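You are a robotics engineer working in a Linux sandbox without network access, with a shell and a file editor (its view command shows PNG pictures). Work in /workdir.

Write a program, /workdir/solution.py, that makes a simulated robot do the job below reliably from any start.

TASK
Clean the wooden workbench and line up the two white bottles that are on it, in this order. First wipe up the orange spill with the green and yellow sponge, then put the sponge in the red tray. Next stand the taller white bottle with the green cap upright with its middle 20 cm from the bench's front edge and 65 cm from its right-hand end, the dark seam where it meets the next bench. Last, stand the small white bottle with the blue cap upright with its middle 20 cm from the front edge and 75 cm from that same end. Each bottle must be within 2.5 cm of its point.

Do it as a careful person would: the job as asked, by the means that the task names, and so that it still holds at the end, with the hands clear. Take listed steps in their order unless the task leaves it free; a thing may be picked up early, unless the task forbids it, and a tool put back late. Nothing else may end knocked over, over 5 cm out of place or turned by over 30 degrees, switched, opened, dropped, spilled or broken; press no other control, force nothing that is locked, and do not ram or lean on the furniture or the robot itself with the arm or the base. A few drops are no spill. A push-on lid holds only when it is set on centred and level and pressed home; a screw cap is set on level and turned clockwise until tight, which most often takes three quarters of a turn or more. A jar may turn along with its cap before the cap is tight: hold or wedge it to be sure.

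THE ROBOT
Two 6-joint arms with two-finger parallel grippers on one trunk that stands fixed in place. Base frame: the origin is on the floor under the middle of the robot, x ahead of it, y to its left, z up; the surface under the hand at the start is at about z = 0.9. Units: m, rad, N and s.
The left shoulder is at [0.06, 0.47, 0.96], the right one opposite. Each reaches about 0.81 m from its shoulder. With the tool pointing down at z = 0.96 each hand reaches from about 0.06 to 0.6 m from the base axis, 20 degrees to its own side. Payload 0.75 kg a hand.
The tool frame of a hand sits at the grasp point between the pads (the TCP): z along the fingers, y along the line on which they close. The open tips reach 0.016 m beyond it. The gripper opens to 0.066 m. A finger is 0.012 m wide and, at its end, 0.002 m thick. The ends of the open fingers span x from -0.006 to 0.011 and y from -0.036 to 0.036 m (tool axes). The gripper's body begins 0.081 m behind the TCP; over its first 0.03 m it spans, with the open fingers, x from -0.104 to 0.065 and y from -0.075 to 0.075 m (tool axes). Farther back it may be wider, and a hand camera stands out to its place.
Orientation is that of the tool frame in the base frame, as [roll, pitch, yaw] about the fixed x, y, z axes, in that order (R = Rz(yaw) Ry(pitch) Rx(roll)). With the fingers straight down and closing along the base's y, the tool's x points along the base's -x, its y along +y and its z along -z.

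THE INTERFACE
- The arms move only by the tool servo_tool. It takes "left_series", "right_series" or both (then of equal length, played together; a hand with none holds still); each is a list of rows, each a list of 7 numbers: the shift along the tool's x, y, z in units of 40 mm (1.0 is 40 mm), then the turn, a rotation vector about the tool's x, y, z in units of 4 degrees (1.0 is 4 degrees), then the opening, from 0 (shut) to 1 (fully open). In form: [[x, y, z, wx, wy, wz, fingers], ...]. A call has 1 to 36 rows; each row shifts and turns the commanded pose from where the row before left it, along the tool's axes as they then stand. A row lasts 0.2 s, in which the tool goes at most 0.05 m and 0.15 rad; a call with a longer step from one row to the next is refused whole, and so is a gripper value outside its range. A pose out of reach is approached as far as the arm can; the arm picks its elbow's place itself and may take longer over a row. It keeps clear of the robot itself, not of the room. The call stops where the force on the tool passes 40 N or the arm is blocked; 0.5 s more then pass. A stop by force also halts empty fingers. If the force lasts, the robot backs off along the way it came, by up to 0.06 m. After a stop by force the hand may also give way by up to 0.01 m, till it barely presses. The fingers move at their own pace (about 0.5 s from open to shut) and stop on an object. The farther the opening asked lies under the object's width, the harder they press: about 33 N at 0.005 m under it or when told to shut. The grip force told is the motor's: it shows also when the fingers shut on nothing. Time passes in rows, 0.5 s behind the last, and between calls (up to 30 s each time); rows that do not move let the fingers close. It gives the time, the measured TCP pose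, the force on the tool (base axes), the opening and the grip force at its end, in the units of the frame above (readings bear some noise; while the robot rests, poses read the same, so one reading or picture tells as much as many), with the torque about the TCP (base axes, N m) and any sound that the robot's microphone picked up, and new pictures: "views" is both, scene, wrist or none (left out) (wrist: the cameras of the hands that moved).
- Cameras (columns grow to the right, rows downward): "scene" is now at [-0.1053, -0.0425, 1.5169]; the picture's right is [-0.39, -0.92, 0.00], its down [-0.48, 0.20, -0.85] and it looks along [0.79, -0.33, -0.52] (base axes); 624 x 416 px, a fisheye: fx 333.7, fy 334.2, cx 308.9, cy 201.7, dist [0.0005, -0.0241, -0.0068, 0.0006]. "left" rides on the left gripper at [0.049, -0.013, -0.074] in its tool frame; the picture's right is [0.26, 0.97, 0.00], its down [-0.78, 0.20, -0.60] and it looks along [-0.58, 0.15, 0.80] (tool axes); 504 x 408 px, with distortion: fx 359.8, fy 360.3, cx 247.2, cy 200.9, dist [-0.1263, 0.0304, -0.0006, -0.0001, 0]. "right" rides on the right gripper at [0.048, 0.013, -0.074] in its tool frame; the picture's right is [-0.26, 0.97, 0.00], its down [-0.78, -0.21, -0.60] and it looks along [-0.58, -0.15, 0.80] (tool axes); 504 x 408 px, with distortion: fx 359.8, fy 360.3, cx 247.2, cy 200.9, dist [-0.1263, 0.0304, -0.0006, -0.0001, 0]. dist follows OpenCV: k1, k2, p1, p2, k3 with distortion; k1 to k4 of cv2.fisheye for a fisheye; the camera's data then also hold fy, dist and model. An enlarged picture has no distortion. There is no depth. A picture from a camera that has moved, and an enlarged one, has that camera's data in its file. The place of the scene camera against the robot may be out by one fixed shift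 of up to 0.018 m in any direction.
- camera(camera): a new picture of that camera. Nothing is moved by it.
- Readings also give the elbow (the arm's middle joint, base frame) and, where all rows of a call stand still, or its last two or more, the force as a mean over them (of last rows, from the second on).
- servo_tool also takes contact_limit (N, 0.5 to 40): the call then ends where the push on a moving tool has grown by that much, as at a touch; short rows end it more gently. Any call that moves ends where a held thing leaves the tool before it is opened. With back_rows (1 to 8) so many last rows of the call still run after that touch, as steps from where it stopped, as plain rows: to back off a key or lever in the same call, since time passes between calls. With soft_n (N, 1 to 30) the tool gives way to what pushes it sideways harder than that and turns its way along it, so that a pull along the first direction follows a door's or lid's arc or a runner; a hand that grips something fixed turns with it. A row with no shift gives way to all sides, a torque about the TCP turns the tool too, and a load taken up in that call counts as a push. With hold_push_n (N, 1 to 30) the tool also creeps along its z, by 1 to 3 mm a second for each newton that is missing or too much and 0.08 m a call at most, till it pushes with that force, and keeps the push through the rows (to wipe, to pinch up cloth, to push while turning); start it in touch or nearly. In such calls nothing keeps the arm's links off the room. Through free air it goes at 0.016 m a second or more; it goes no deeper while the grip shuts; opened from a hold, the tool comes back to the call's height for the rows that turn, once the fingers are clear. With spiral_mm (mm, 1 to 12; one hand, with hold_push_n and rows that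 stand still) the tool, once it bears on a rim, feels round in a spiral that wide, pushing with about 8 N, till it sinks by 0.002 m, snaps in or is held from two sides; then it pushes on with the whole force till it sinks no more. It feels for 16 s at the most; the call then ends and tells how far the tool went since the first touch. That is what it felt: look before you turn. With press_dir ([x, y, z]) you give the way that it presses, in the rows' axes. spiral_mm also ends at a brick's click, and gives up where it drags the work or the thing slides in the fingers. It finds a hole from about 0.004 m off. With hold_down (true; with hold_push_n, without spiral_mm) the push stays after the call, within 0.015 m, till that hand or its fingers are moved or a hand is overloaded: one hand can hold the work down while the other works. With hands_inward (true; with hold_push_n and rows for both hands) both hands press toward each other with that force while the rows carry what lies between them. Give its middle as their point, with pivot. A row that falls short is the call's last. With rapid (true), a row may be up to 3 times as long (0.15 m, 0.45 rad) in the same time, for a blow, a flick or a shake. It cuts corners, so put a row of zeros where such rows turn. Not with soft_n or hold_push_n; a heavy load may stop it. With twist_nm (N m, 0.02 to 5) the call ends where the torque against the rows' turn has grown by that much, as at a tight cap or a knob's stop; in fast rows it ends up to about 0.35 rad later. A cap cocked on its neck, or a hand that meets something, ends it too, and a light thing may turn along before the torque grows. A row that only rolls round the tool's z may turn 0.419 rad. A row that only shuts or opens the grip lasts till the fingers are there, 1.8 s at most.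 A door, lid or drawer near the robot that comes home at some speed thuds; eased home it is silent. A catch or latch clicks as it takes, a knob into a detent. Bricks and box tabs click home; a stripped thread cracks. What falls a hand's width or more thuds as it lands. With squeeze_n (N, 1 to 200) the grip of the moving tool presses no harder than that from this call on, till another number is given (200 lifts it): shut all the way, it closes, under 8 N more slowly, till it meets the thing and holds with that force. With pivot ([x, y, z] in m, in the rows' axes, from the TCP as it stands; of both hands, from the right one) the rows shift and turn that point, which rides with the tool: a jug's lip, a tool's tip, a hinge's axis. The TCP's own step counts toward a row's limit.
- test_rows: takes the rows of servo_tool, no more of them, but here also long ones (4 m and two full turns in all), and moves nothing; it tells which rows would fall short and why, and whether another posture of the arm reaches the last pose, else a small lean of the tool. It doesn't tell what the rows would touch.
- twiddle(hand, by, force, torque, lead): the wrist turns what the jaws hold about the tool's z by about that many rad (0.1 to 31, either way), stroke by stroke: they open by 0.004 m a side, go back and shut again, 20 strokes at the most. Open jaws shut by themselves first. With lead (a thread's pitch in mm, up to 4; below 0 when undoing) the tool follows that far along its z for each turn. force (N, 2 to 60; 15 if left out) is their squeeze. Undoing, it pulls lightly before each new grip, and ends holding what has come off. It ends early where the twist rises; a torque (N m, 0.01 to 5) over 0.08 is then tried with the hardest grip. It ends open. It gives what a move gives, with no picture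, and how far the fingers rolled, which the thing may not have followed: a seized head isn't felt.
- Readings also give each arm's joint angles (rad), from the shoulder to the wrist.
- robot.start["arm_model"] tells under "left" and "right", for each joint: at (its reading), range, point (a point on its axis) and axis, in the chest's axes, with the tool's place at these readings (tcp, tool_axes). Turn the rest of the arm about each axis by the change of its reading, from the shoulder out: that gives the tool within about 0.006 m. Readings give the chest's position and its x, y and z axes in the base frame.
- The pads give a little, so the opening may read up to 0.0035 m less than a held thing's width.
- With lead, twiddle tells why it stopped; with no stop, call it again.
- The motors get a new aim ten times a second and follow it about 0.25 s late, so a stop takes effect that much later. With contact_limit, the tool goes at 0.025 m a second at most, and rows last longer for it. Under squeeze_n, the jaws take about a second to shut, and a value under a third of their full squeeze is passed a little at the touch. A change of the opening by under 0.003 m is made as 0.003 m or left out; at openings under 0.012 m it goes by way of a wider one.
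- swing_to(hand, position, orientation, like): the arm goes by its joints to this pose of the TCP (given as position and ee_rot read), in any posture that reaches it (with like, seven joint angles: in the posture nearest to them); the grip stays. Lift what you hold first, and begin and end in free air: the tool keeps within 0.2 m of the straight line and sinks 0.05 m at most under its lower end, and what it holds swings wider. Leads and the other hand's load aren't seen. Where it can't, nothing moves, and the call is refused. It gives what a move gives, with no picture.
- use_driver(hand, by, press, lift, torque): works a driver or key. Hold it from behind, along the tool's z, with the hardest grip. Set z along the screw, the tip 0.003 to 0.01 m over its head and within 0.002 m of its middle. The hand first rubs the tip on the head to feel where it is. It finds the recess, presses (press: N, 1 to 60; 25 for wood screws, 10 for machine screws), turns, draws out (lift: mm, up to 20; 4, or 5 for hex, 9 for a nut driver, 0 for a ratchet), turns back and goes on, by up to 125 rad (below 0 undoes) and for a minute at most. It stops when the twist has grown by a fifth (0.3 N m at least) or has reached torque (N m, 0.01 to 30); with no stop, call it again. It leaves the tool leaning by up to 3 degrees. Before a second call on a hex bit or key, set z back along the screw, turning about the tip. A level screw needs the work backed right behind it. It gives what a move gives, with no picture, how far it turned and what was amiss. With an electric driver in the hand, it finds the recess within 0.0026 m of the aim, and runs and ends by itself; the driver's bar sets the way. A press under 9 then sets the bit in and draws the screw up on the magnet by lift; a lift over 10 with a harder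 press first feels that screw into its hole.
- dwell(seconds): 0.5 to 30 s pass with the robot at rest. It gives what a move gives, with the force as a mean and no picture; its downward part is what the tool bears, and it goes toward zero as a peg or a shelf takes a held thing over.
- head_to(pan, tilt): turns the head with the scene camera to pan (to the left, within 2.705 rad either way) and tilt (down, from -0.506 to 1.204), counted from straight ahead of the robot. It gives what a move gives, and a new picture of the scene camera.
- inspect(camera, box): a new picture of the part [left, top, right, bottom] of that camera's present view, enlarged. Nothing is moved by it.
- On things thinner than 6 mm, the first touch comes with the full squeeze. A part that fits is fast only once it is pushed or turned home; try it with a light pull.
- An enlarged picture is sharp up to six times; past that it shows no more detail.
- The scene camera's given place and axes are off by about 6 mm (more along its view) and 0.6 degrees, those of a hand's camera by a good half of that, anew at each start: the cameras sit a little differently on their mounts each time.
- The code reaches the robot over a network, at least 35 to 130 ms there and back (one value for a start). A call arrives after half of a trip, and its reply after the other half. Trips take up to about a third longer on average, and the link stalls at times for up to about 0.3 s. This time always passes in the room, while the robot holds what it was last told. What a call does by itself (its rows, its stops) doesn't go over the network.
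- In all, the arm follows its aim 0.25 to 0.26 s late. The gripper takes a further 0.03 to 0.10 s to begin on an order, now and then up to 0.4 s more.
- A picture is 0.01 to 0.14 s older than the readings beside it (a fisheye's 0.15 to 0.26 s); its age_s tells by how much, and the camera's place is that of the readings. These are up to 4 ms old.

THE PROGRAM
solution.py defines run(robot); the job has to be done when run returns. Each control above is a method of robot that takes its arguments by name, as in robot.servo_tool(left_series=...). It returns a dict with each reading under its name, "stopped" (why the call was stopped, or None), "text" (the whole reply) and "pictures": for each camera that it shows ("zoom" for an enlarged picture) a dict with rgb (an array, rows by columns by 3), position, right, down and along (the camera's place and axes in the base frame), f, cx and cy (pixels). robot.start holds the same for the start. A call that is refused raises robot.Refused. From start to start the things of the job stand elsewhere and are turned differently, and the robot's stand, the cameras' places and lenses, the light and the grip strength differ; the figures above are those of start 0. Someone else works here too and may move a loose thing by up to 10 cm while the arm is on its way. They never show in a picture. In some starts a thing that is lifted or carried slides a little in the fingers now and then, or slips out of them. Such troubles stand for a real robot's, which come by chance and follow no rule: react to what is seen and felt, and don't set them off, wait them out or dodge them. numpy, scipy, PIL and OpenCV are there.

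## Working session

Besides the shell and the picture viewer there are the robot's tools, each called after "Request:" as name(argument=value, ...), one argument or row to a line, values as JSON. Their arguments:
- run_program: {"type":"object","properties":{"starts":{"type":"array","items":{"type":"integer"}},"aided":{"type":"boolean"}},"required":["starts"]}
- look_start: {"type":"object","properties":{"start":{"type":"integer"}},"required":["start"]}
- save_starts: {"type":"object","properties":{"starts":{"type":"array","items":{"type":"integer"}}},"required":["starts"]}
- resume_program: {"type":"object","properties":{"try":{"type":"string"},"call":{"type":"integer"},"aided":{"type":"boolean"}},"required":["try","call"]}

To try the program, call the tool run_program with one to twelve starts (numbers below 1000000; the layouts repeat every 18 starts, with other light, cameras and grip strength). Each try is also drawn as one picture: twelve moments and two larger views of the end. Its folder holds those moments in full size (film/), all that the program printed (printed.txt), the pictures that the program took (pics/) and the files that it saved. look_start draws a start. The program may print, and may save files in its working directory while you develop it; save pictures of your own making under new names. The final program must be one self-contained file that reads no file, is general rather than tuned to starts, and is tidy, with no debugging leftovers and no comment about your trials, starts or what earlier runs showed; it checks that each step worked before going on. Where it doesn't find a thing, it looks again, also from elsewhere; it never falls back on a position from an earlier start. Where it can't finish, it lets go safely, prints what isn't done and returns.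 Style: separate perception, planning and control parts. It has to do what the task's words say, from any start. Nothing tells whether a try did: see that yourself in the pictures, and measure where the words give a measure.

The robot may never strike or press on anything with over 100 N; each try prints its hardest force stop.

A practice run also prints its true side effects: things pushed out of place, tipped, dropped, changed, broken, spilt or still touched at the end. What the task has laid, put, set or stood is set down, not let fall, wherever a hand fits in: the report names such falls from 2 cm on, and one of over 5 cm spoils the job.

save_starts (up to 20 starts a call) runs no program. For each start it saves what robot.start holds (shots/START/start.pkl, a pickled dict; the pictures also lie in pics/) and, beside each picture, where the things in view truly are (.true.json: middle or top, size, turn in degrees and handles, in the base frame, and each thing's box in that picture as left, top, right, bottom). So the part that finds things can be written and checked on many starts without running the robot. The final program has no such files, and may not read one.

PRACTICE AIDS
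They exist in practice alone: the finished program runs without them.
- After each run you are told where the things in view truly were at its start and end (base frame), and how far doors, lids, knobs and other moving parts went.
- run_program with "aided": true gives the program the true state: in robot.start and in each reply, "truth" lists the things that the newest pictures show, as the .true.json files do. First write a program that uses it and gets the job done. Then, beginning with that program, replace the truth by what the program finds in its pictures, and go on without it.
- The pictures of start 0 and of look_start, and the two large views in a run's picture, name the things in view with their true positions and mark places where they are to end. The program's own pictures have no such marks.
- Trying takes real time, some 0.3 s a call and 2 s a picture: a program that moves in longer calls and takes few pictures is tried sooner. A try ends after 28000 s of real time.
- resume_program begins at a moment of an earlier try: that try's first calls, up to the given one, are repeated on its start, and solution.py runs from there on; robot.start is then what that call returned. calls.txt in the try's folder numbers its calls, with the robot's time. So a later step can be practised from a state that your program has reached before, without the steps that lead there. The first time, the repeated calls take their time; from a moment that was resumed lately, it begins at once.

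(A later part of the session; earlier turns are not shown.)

```bash
cd /workdir && cat src/b_perception.py
```

```text
# ======================================================================================
# Perception: pictures, colours and fitting shapes to them
# ======================================================================================

WOOD_RGB = np.array([0.70, 0.565, 0.36])
WOOD_HUE = 36.2


class Colours:
    """The colour classes of a picture, white-balanced on the bench's wood."""

    def __init__(self, rgb):
        image = cv2.GaussianBlur(rgb.astype(np.float32) / 255, (0, 0), 0.8)
        hue, saturation, value = cv2.split(cv2.cvtColor(image, cv2.COLOR_RGB2HSV))
        wood = (abs(hue - WOOD_HUE) < 9) & (abs(saturation - 0.48) < 0.17) & (value > 0.35)
        if wood.mean() > 0.02:
            image *= (WOOD_RGB / np.median(image[wood], axis=0)).astype(np.float32)
        self.hue, self.saturation, self.value = cv2.split(cv2.cvtColor(image, cv2.COLOR_RGB2HSV))

    def mask(self, name):
        hue, saturation, value = self.hue, self.saturation, self.value
        if name == "dark":
            return value < 0.25
        if name == "arm":
            return (value < 0.25) | (value < 0.38) & (saturation < 0.25)
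        if name == "white":
            return (saturation < 0.33) & (value > 0.36)
        middle, spread, least_saturation, least_value = {
            "green": (128, 50, 0.25, 0.10), "blue": (220, 28, 0.35, 0.15), "red": (0, 20, 0.55, 0.12),
            "yellow": (57, 14.5, 0.45, 0.3), "wood": (35, 7.5, 0.3, 0.28)}[name]
        return ((abs((hue - middle + 180) % 360 - 180) < spread)
                & (saturation > least_saturation) & (value > least_value))


class View:
    """A picture with its lens and the pose of its camera (x right, y down, z along)."""

    def __init__(self, picture, camera=None):
        self.rgb = np.ascontiguousarray(picture["rgb"])
        axes = np.transpose([picture["right"], picture["down"], picture["along"]])
        self.camera = camera or Pose(np.array(picture["position"], float),
                                     Rotation.from_matrix(axes).as_matrix())
        self.focal = np.array([picture["f"], picture.get("fy", picture["f"])], float)
        self.centre = np.array([picture["cx"], picture["cy"]], float)
        self.size = np.array(self.rgb.shape[1::-1])
        self.lens, self.distortion = picture.get("model"), picture.get("dist")

    @cached_property
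    def colours(self):
        return Colours(self.rgb)

    def _distorted(self, r):
        k = self.distortion
        if self.lens == "fisheye":
            a = np.arctan(r)
            return a * (1 + k[0] * a**2 + k[1] * a**4 + k[2] * a**6 + k[3] * a**8)
        if self.lens == "radial":
            return r * (1 + k[0] * r**2 + k[1] * r**4 + k[4] * r**6)
        return r

    def _flat(self, points):
        local = (np.asarray(points, float) - self.camera.position) @ self.camera.axes
        return local[..., :2] / np.maximum(local[..., 2:], 0.005)

    def project(self, points):
        flat = self._flat(points)
        radius = np.linalg.norm(flat, axis=-1, keepdims=True)
        return unit(flat) * self._distorted(radius) * self.focal + self.centre

    def rays(self, pixels):
        bent = (np.asarray(pixels, float) - self.centre) / self.focal
        radius = np.linalg.norm(bent, axis=-1, keepdims=True)
        table = np.tan(np.linspace(0, 1.25, 2000))
        flat = unit(bent) * np.interp(radius, self._distorted(table), table)
        return unit(np.concatenate([flat, np.ones_like(radius)], -1) @ self.camera.axes.T)

    def on_level(self, pixels, z):
        return meet_level(self.camera.position, self.rays(pixels), z)

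    def sample(self, image, points):
        """The image's values where the points show; NaN outside the picture."""
        return sample_pixels(image, self.project(points))

    def outline(self, solid, spacing=0.0015):
        """Points along the outline of a convex solid, and their outward normals in the picture."""
        corners = solid[cv2.convexHull(self._flat(solid).astype(np.float32), returnPoints=False)[:, 0]]
        edges = np.roll(corners, -1, axis=0) - corners
        lengths = np.maximum(np.linalg.norm(edges, axis=1), 1e-9)
        ends = np.cumsum(lengths)
        along = np.arange(spacing / 2, ends[-1], spacing)
        index = np.searchsorted(ends, along)
        points = corners[index] + edges[index] * (1 - (ends[index] - along) / lengths[index])[:, None]
        tangents = unit(self.project(points + 1e-4 * unit(edges[index])) - self.project(points))
        return points, np.stack([tangents[:, 1], -tangents[:, 0]], axis=1)

    def silhouette(self, solid):
        mask = np.zeros(self.rgb.shape[:2], np.uint8)
        pixels = np.clip(self.project(self.outline(solid, 0.003)[0]), -2000, 3000)
        cv2.fillPoly(mask, [np.round(pixels * 8).astype(np.int32)], 1, shift=3)
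        return mask > 0


def meet_level(origin, rays, z):
    return origin + rays * (z - origin[2]) / rays[..., 2:]


def sample_pixels(image, pixels):
    if image.ndim == 3:
        return np.stack([sample_pixels(image[..., c], pixels) for c in range(image.shape[2])], -1)
    return ndimage.map_coordinates(image.astype(np.float32), [pixels[..., 1], pixels[..., 0]],
                                   order=1, cval=np.nan)


def morph(mask, operation, size):
    kernel = cv2.getStructuringElement(cv2.MORPH_ELLIPSE, (size, size))
    return cv2.morphologyEx(mask.astype(np.uint8), operation, kernel) > 0


def blobs(mask, least_area):
    count, labels, stats, _ = cv2.connectedComponentsWithStats(mask.astype(np.uint8))
    return [labels == i for i in range(1, count) if stats[i, cv2.CC_STAT_AREA] >= least_area]


def pixels_of(mask):
    return np.argwhere(mask)[:, ::-1].astype(float)


def match_edges(view, solid, image, reach):
    """Pairs points of a solid's outline with the nearest places where a mask ends or colours change.

    Returns the points, their normals, the matched pixels, and how many points were in sight.
    """
    points, normals = view.outline(solid)
    pixels = view.project(points)
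    offsets = np.arange(-reach - 6, reach + 7)
    profiles = sample_pixels(image, pixels[:, None] + offsets[:, None] * normals[:, None])
    edge = ndimage.correlate1d(profiles, np.array([1, 1, 1, 0, -1, -1, -1]) / 3, axis=1)
    if image.ndim == 3:
        edge = np.sqrt(np.linalg.norm(edge, axis=2) / 60)
    in_sight = np.isfinite(edge[:, reach + 6])
    edge = np.nan_to_num(edge).clip(0)
    peak = (edge * (1 - 0.4 * abs(offsets) / reach) * (abs(offsets) <= reach)).argmax(axis=1)
    rows = np.flatnonzero(in_sight & (edge[np.arange(len(peak)), peak] > 0.6))
    window = peak[rows, None] + np.arange(-3, 4)
    weights = edge[rows[:, None], window] ** 2
    offset = (weights * offsets[window]).sum(axis=1) / weights.sum(axis=1)
    return points[rows], normals[rows], pixels[rows] + offset[:, None] * normals[rows], in_sight.sum()


def fit_pose(view, parts, pose, pivot, turn_spread, shift_spread, reaches=(12, 6, 3, 3), hidden=None):
    """Moves a thing till the outline of each part lies on the edges of that part's image.

    The spreads say how far it may be expected to turn about the pivot and to shift, by axis.
    Returns the pose and the share of the visible outline that has an edge under it.
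    """
    spread = np.concatenate([np.broadcast_to(turn_spread, 3), np.broadcast_to(shift_spread, 3)])
    images = [cv2.GaussianBlur(image.astype(np.float32), (0, 0), 0.6) for _, image in parts]
    for image in images if hidden is not None else ():
        image[hidden] = np.nan
    state, support = np.zeros(6), 0.0

    def moved(x):
        return Pose.motion(x[:3] * spread[:3], x[3:] * spread[3:], pivot) @ pose

    for reach in reaches:
        now = moved(state)
        found = [match_edges(view, now.apply(solid), image, reach) for (solid, _), image in zip(parts, images)]
        points, normals, targets = (np.vstack([f[i] for f in found]) for i in range(3))
        if len(points) < 15:
            return now, 0.0
        points = now.inverse().apply(points)
        softness, weight = max(1.0, reach / 3), np.sqrt(min(1.0, 40 / len(points)))

        def misfit(x):
            return ((view.project(moved(x).apply(points)) - targets) * normals).sum(axis=1)

        def residuals(x):
            error = misfit(x) / softness
            return np.concatenate([weight * softness * np.sign(error) * np.sqrt(np.log1p(error**2)), x])

        state = least_squares(residuals, state, method="lm", max_nfev=150).x
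        support = (abs(misfit(state)) < 2.5).sum() / sum(f[3] for f in found)
    return moved(state), support


# ---- Straight edges: the robot's deck and the bench -------------------------------------

DECK_Z, DECK_BACK, DECK_FRONT, DECK_SIDE = 0.8828, -0.2325, 0.1549, 0.5583


def colour_step(strip):
    return np.linalg.norm(ndimage.gaussian_filter1d(strip, 1.5, axis=1, order=1), axis=2)


def rising_step(strip):
    return ndimage.gaussian_filter1d(strip, 3, axis=1, order=1).clip(0)


def dark_line(strip):
    smooth = ndimage.gaussian_filter1d(strip, 1.5, axis=1)
    return (np.minimum(np.roll(smooth, 9, axis=1), np.roll(smooth, -9, axis=1)) - smooth).clip(0)


def trace_line(view, image, start, end, across, reach, respond, most_slant=0.05):
    """Points on the strongest straight feature within reach of a level line, a millimetre at a time.

    Returns None if no feature runs along a good part of the line.
    """
    start, end, across = np.array([start, end, across], float)
    length, step, slack = np.linalg.norm(end - start), 0.001, 4
    along, offsets = np.linspace(0, 1, int(length / 0.004)), np.arange(-reach, reach, step)
    points = start + along[:, None, None] * (end - start) + offsets[:, None] * across
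    response = np.nan_to_num(respond(view.sample(image, points)))
    capped = np.minimum(response, np.percentile(response.max(axis=1), 50))

    def sheared(slant):
        return np.round(slant * length * (along - 0.5) / step).astype(int)

    def sums(slant):
        columns = np.arange(len(offsets)) + sheared(slant)[:, None]
        return np.take_along_axis(capped, columns.clip(0, len(offsets) - 1), axis=1).sum(axis=0)

    slant = max(np.arange(-most_slant, most_slant, 0.002), key=lambda s: sums(s).max())
    found, strengths = [], []
    for row, column in enumerate(sums(slant).argmax() + sheared(slant)):
        if slack <= column < len(offsets) - slack:
            peak = column - slack + response[row, column - slack:column + slack + 1].argmax()
            if abs(peak - column) < slack:
                before, top, after = response[row, peak - 1:peak + 2]
                fraction = 0.5 * (before - after) / min(before - 2 * top + after, -1e-9)
                found.append(points[row, peak] + fraction * step * across)
                strengths.append(top)
    if len(found) < 0.25 * len(along):
        return None
    return np.array(found)[np.array(strengths) > 0.3 * np.percentile(strengths, 80)]


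def calibrate_on_deck(view):
    """The head camera's true pose, from the outline of the robot's own deck; None if that fails."""
    given, spread = view.camera, np.array([0.012] * 3 + [0.014] * 3)
    back, front, side = DECK_BACK + 0.02, DECK_FRONT - 0.01, DECK_SIDE - 0.02
    edges = [((back, DECK_SIDE), (front, DECK_SIDE), 1), ((back, -DECK_SIDE), (front, -DECK_SIDE), 1),
             ((DECK_BACK, -side), (DECK_BACK, side), 0), ((DECK_FRONT, -side), (DECK_FRONT, side), 0)]
    state = np.zeros(6)

    def camera(x):
        return Pose.motion(x[:3] * spread[:3], x[3:] * spread[3:], given.position) @ given

    def misfits(x, sightings):
        pose = camera(x)
        return [meet_level(pose.position, rays @ pose.axes.T, DECK_Z)[:, axis] - value
                for rays, axis, value in sightings]

    for count, reach in ((3, 0.06), (4, 0.012)):
        sightings = []
        for start, end, axis in edges[:count]:
            points = trace_line(view, view.rgb, (*start, DECK_Z), (*end, DECK_Z), np.eye(3)[axis],
                                reach, colour_step)
            if points is None:
                return None
            sightings.append((unit(points - view.camera.position) @ view.camera.axes, axis, start[axis]))
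        state = least_squares(
            lambda x: np.concatenate([m * 1000 * np.sqrt(20 / len(m)) for m in misfits(x, sightings)] + [0.5 * x]),
            state, loss="soft_l1", f_scale=0.4).x
        view.camera = camera(state)
    worst = max(np.median(abs(m)) for m in misfits(state, sightings))
    return view.camera if worst < 0.0015 and abs(state).max() < 4 else None


def line_through(points):
    """The middle and the direction of a level line through points, ignoring strays."""
    dx, dy, x, y = cv2.fitLine(points[:, :2].astype(np.float32) * 1000, cv2.DIST_HUBER, 1.0, 0.01, 1e-4).ravel()
    return np.array([x / 1000, y / 1000, BENCH_Z]), np.array([dx, dy, 0.0])


def find_bench_front(view):
    """A pose on the line where the bench's wood ends toward the robot: x inward, y to the left."""
    points = trace_line(view, view.colours.mask("wood"), (0.28, -0.5, BENCH_Z), (0.28, 0.4, BENCH_Z),
                        (1, 0, 0), 0.14, rising_step, most_slant=0.15)
    if points is None or len(points) < 100:
        return None
    middle, direction = line_through(points)
    return Pose.level(middle, heading_of(direction * np.sign(direction[1])) - np.pi / 2)


def find_bench_corner(view, front):
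    """The top's front right corner (x inward, y to the left), where the seam bends down the front face."""
    inward, left = front.axes[:, 0], front.axes[:, 1]
    start = front.position + (-0.72 - front.position[1]) * left + 0.04 * inward
    value = view.colours.value
    points = trace_line(view, value, start, start + 0.25 * inward, left, 0.27, dark_line, most_slant=0.03)
    if points is None or len(points) < 40:
        return None
    seam = front.inverse().apply(points)[:, 1]
    seam = np.polyval(np.polyfit(front.inverse().apply(points)[:, 0], seam, 1), 0.02)
    insets, depths = np.arange(-0.02, 0.07, 0.001), np.arange(0.003, 0.022, 0.002)
    face = front.apply([[(inset, seam, -depth) for inset in insets] for depth in depths])
    darkness = np.nan_to_num(dark_line(view.sample(value, face))).mean(axis=0)
    if darkness.max() < 0.08:
        return None
    return front @ Pose.level((insets[darkness.argmax()], seam + 0.0035, 0))


# ---- The things on the bench ------------------------------------------------------------------

FLAT_TURNS, FLAT_SHIFTS = (1e-4, 1e-4, 0.3), (0.02, 0.02, 1e-5)


def within_work_area(points):
    return (points[..., 0] > 0.17) & (points[..., 0] < 0.65) & (abs(points[..., 1]) < 0.58)


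def axes_along(direction):
    """Axes with z along the direction and y level."""
    if abs(direction[2]) > 0.999:
        return np.eye(3)
    sideways = unit(np.cross(UP, direction))
    return np.stack([np.cross(sideways, direction), sideways, direction], axis=1)


def silhouettes(view, places, margin):
    covered = np.zeros(view.rgb.shape[:2], bool)
    for thing, pose in places.items():
        covered |= view.silhouette(pose.apply(thing.skin))
    return morph(covered, cv2.MORPH_DILATE, 2 * margin + 1)


def cover_of(view, thing, places):
    """Where other things may cover the thing."""
    covered = silhouettes(view, {other: pose for other, pose in places.items() if other not in (thing, TRAY)}, 2)
    if thing is SPONGE and TRAY in places:
        for wall in TRAY.walls_facing(places[TRAY].inverse().apply(view.camera.position)):
            covered |= view.silhouette(places[TRAY].apply(wall))
    return covered


def arm_mask(view, balls):
    """The black pixels near the balls (x, y, z, radius) that stand for the arms."""
    near = np.zeros(view.rgb.shape[:2], np.uint8)
    depths = (balls[:, :3] - view.camera.position) @ view.camera.axes[:, 2]
    for pixel, radius, depth in zip(view.project(balls[:, :3]), balls[:, 3], depths):
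        if depth > 0.15:
            cv2.circle(near, (int(pixel[0]), int(pixel[1])), int((radius + 0.02) * view.focal[0] / depth), 1, -1)
    return morph(view.colours.mask("arm") & (near > 0), cv2.MORPH_DILATE, 7)


def refit(view, thing, pose, hidden, reaches=(12, 6, 3, 3)):
    """Slides and turns a thing on the bench till it matches the view."""
    return fit_pose(view, thing.parts(view.colours), pose, pose.position, FLAT_TURNS, FLAT_SHIFTS, reaches, hidden)


def bottle_likeness(view, bottle, feet, direction, own, white):
    """How well bottles with these feet and this axis would match the masks of their colours, from 0 to 1."""
    rays = unit(feet - view.camera.position)
    sideways, either = unit(np.cross(direction, rays)), np.maximum(own, white)

    def share(mask, heights, sides, margin=0.0):
        marks = np.array([(h, s * (bottle.radius_at(h) + margin)) for h in heights for s in sides])
        seen = view.sample(mask, feet[:, None] + marks[:, :1] * direction + marks[:, 1:] * sideways[:, None])
        return (np.nansum(seen, axis=1) + 0.25) / (np.isfinite(seen).sum(axis=1) + 0.5)

    shoulder, tip = bottle.body[2][1], bottle.height - 0.004
    # The shoulder hides the lower part of a cap that points away from the camera.
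    hidden_to = shoulder + 0.008 + bottle.radius / np.tan(np.arccos(np.mean(rays @ direction)))
    cap = np.linspace(np.clip(hidden_to, bottle.cap[0][1] + 0.002, tip - 0.003), tip, 3)
    trunk = np.linspace(0.004, shoulder, 6)
    return (share(own, cap, (-0.5, 0, 0.5)) * share(either, trunk, (-0.75, 0, 0.75))
            * share(white, (shoulder - 0.004, shoulder), (-0.75, 0.75))
            * (1 - 0.7 * share(own, cap, (-1, 1), 0.005)) * (1 - 0.7 * share(either, trunk, (-1, 1), 0.005)))


def match_bottle(view, bottle, directions, hidden):
    """The best pose of a bottle on the bench whose axis has one of the directions, and its outline's support."""
    own, white = (np.where(hidden, np.nan, view.colours.mask(name)) for name in (bottle.colour, "white"))
    pixels, either = pixels_of(own > 0), np.maximum(own, white)
    pixels, mark = pixels[::len(pixels) // 3000 + 1], bottle.height - 0.007
    best_likeness, best = 0.25, None
    for direction in directions:
        feet = view.on_level(pixels, BENCH_Z + (mark if direction[2] else bottle.radius)) - mark * direction
        feet = feet[within_work_area(feet)]
        feet = feet if direction[2] else feet[view.sample(either, feet + 0.01 * direction) > 0.5]
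        likeness = bottle_likeness(view, bottle, feet, direction, own, white) if len(feet) else np.zeros(1)
        if likeness.max() > best_likeness:
            best_likeness, best = likeness.max(), Pose(feet[likeness.argmax()], axes_along(direction))
    return refit(view, bottle, best, hidden, (5, 3, 3)) if best else (None, 0.0)


def find_bottle(view, bottle, hidden):
    """The pose of a bottle, or None. A standing one can pass for a lying one, so standing is preferred."""
    standing, support = match_bottle(view, bottle, [UP], hidden)
    if support < 0.7:
        directions = [level_direction(heading) for heading in np.radians(np.arange(0, 360, 10))]
        lying, lying_support = match_bottle(view, bottle, directions, hidden)
        if lying_support > max(support + 0.2, 0.55):
            return lying
    return standing if support > 0.5 else None


def find_box(view, thing, rests, hidden):
    """The pose of the tray or the sponge, which lies on the bench in one of the given ways; or None."""
    parts = thing.parts(view.colours)
    marked, whole = (morph(parts[index][1] & ~hidden, cv2.MORPH_OPEN, 3) for index in (0, -1))

    def match(pose, blob):
        """The share of the blob and the silhouette together in which the right colour shows."""
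        mark, silhouette = (view.silhouette(pose.apply(parts[index][0])) & ~hidden for index in (0, -1))
        if thing is SPONGE and pose.inverse().apply(view.camera.position)[2] < 0:
            mark &= ~view.silhouette(pose.apply(SPONGE.foam))
        return (silhouette & whole & (mark == marked)).sum() / (silhouette | blob).sum()

    least_area = (0.03 * view.focal[0] / np.linalg.norm(view.camera.position - (0.4, 0, BENCH_Z))) ** 2
    best = (0.55, None)
    for blob, rest in product(blobs(morph(whole, cv2.MORPH_CLOSE, 7), least_area), rests):
        middle = view.on_level(pixels_of(blob).mean(axis=0), BENCH_Z + max(rest.position[2], 0.02))
        if within_work_area(middle):
            guesses = [Pose.level((*middle[:2], BENCH_Z), a) @ rest for a in np.radians(np.arange(0, 180, 15))]
            guesses.sort(key=lambda guess: -match(guess, blob))
            for guess in guesses[:3] if match(guesses[0], blob) > 0.25 else []:
                pose = refit(view, thing, guess, hidden)[0]
                best = max(best, (match(pose, blob), pose), key=lambda scored: scored[0])
    return best[1]


def find_thing(view, thing, hidden):
    if thing is TRAY:
        return find_box(view, TRAY, [IDENTITY], hidden)
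    if thing is SPONGE:
        rolled = [Pose(np.zeros(3), turn((quarter * np.pi / 2, 0, 0))) for quarter in range(4)]
        return find_box(view, SPONGE, [SPONGE.laid(pose, np.zeros(3), 0) for pose in rolled], hidden)
    return find_bottle(view, thing, hidden)


def sight_held_bottle(view, bottle, expected, hidden):
    """The pose of a held bottle that may lean or have slid down, or None.

    One view gives no depth: a bottle that shows low is taken to have slid, one that shows high to be further off.
    """
    parts, grip, eye = bottle.parts(view.colours), expected.apply(bottle.grip_height * UP), view.camera.position
    ray = search_near(view, parts, expected, hidden).apply(bottle.grip_height * UP) - eye
    point = eye + ray * max(np.linalg.norm((grip - eye)[:2]) / np.linalg.norm(ray[:2]), (grip - eye)[2] / ray[2])
    seen, support = fit_pose(view, parts, expected.shifted(point - grip), point, (0.04, 0.02, 1e-4),
                             (1e-4, 0.008, 0.008), (24, 16, 8, 4, 3), hidden)
    return seen if support > 0.5 else None


def bare_share(view, thing, pose):
    """The share of the thing's silhouette in which bare bench shows."""
    margin = 0.005 * view.focal[0] / np.linalg.norm(pose.position - view.camera.position)
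    inside = morph(view.silhouette(pose.apply(thing.skin)), cv2.MORPH_ERODE, 2 * int(margin) + 1)
    return (view.colours.mask("wood") & inside).sum() / max(inside.sum(), 1)


def displacement(thing, before, after):
    """How far a thing's surface has moved between two poses, its symmetries aside."""
    return cKDTree(after.apply(thing.skin)).query(before.apply(thing.skin))[0].max()


def bench_grid(low, high, spacing):
    ticks = [np.arange(a, b, spacing) for a, b in zip(low, high)]
    return np.stack(np.meshgrid(*ticks, [BENCH_Z], indexing="ij"), -1)[:, :, 0]


def find_orange(view, corner, least_area):
    """Points all over the patches that are both redder and more saturated than the wood."""
    colours, spacing = view.colours, 0.002
    bare = morph(colours.mask("wood"), cv2.MORPH_ERODE, 7)
    orange = (cv2.medianBlur(colours.hue, 5) < WOOD_HUE - 1.8) & (cv2.medianBlur(colours.saturation, 5) > 0.55)
    grid = bench_grid((corner.position[0] + 0.01, -0.58), (0.72, 0.58), spacing)
    patches = blobs(view.sample(orange & bare, grid) > 0.5, least_area / spacing**2)
    return [grid[patch] for patch in sorted(patches, key=np.sum, reverse=True)]


def find_clutter(view, corner, places):
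    """Points over the places where other things cover the wood: the large ones, and all of them."""
    grid = bench_grid((corner.position[0] + 0.02, -0.58), (0.72, 0.58), 0.005)
    other = view.sample(~view.colours.mask("wood") & ~silhouettes(view, places, 6), grid) > 0.5
    return grid[morph(other, cv2.MORPH_OPEN, 8)] + 0.03 * UP, grid[morph(other, cv2.MORPH_OPEN, 3)]


# ---- The things, seen from a hand ------------------------------------------------------------

FULL_GAP = 0.066


def finger_solid(side, gap, base=-0.02):
    """A finger from its tip back to z = base, in the tool frame."""
    share = (0.016 - base) / 0.036
    ends = [(0.016, -0.0012, 0.0085, 0.001),
            (base, -0.0012 - 0.0066 * share, 0.0085 + 0.0083 * share, 0.001 + 0.0125 * share)]
    return np.array([(x, side * (gap / 2 + y), z) for z, x0, x1, thickness in ends
                     for x in (x0, x1) for y in (0, thickness)])


def calibrate_on_fingers(view, gap):
    """The hand camera's true pose in the tool frame, from a view given in that frame; or None."""
    parts = [(finger_solid(side, gap), view.colours.mask("dark")) for side in (-1, 1)]
    seen, support = fit_pose(view, parts, IDENTITY, view.camera.position, 0.005, 0.004, (30, 15, 6, 3, 3))
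    return seen.inverse() @ view.camera if support > 0.45 else None


def finger_mask(view, hand, gap):
    fingers = [view.silhouette(hand.apply(finger_solid(side, gap, base=-0.04))) for side in (-1, 1)]
    return morph(fingers[0] | fingers[1], cv2.MORPH_DILATE, 7)


def search_near(view, parts, pose, hidden, reach=0.03):
    """Shifts a thing by up to reach to where it best covers its colours."""
    marks = []
    for solid, mask in parts:
        points, _ = view.outline(pose.apply(solid), 0.004)
        outward = unit(points - points.mean(axis=0))
        image = np.where(hidden, np.nan, mask)
        marks += [(image, points - 0.003 * outward, 1), (image, points + 0.004 * outward, -1)]
    ticks = np.arange(-reach, reach + 0.001, 0.003)
    shifts = np.array(list(product(ticks, ticks, (-0.012, 0, 0.012)))) @ view.camera.axes.T
    scores = -0.1 * np.linalg.norm(shifts, axis=1) / reach
    for image, points, sign in marks:
        seen = view.sample(image, points + shifts[:, None])
        scores += sign * (np.nansum(seen, axis=1) + 2) / (np.isfinite(seen).sum(axis=1) + 4) / len(parts)
    return pose.shifted(shifts[scores.argmax()])


def sight_from_hand(view, thing, expected, hand, gap, search=True):
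    """Where a hand's camera sees a thing that should be near the expected pose, or None."""
    parts, hidden = thing.parts(view.colours), finger_mask(view, hand, gap)
    if expected.lean > 1:
        parts = parts[1:]  # The coloured part may be out of sight where it is not on top.
    guess = search_near(view, parts, expected, hidden) if search else expected
    seen, support = fit_pose(view, parts[:1], guess, guess.position, 0.04, 0.008, (24, 16, 8, 4, 3), hidden)
    if support > 0.3 and thing in BOTTLES:
        # Shaded white is hard to tell from wood by its colour, so the body is matched by contrast.
        parts = [*parts[:-1], (parts[-1][0], view.rgb)]
        seen, support = fit_pose(view, parts, seen, seen.position, 0.04, 0.004, (14, 8, 4, 3), hidden)
    return seen if support > 0.45 else None


def lies_between_fingers(view, expected, hand, gap):
    """Whether the sponge lies flat between the open fingers, with no dent from a tip that has landed on it."""
    seen = sight_from_hand(view, SPONGE, expected, hand, gap, search=False)
    if not seen or abs(hand.inverse().apply(seen.position)[1]) > 0.007 or abs(seen.axes[2, 1]) > 0.17:
        return False
    top = view.silhouette(seen.apply(slab(0.05, 0.061, 0.001, (np.copysign(0.016, seen.axes[2, 2]),))))
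    return (top & (view.colours.mask("wood") | view.colours.mask("red"))).sum() < 0.006 * top.sum()
```

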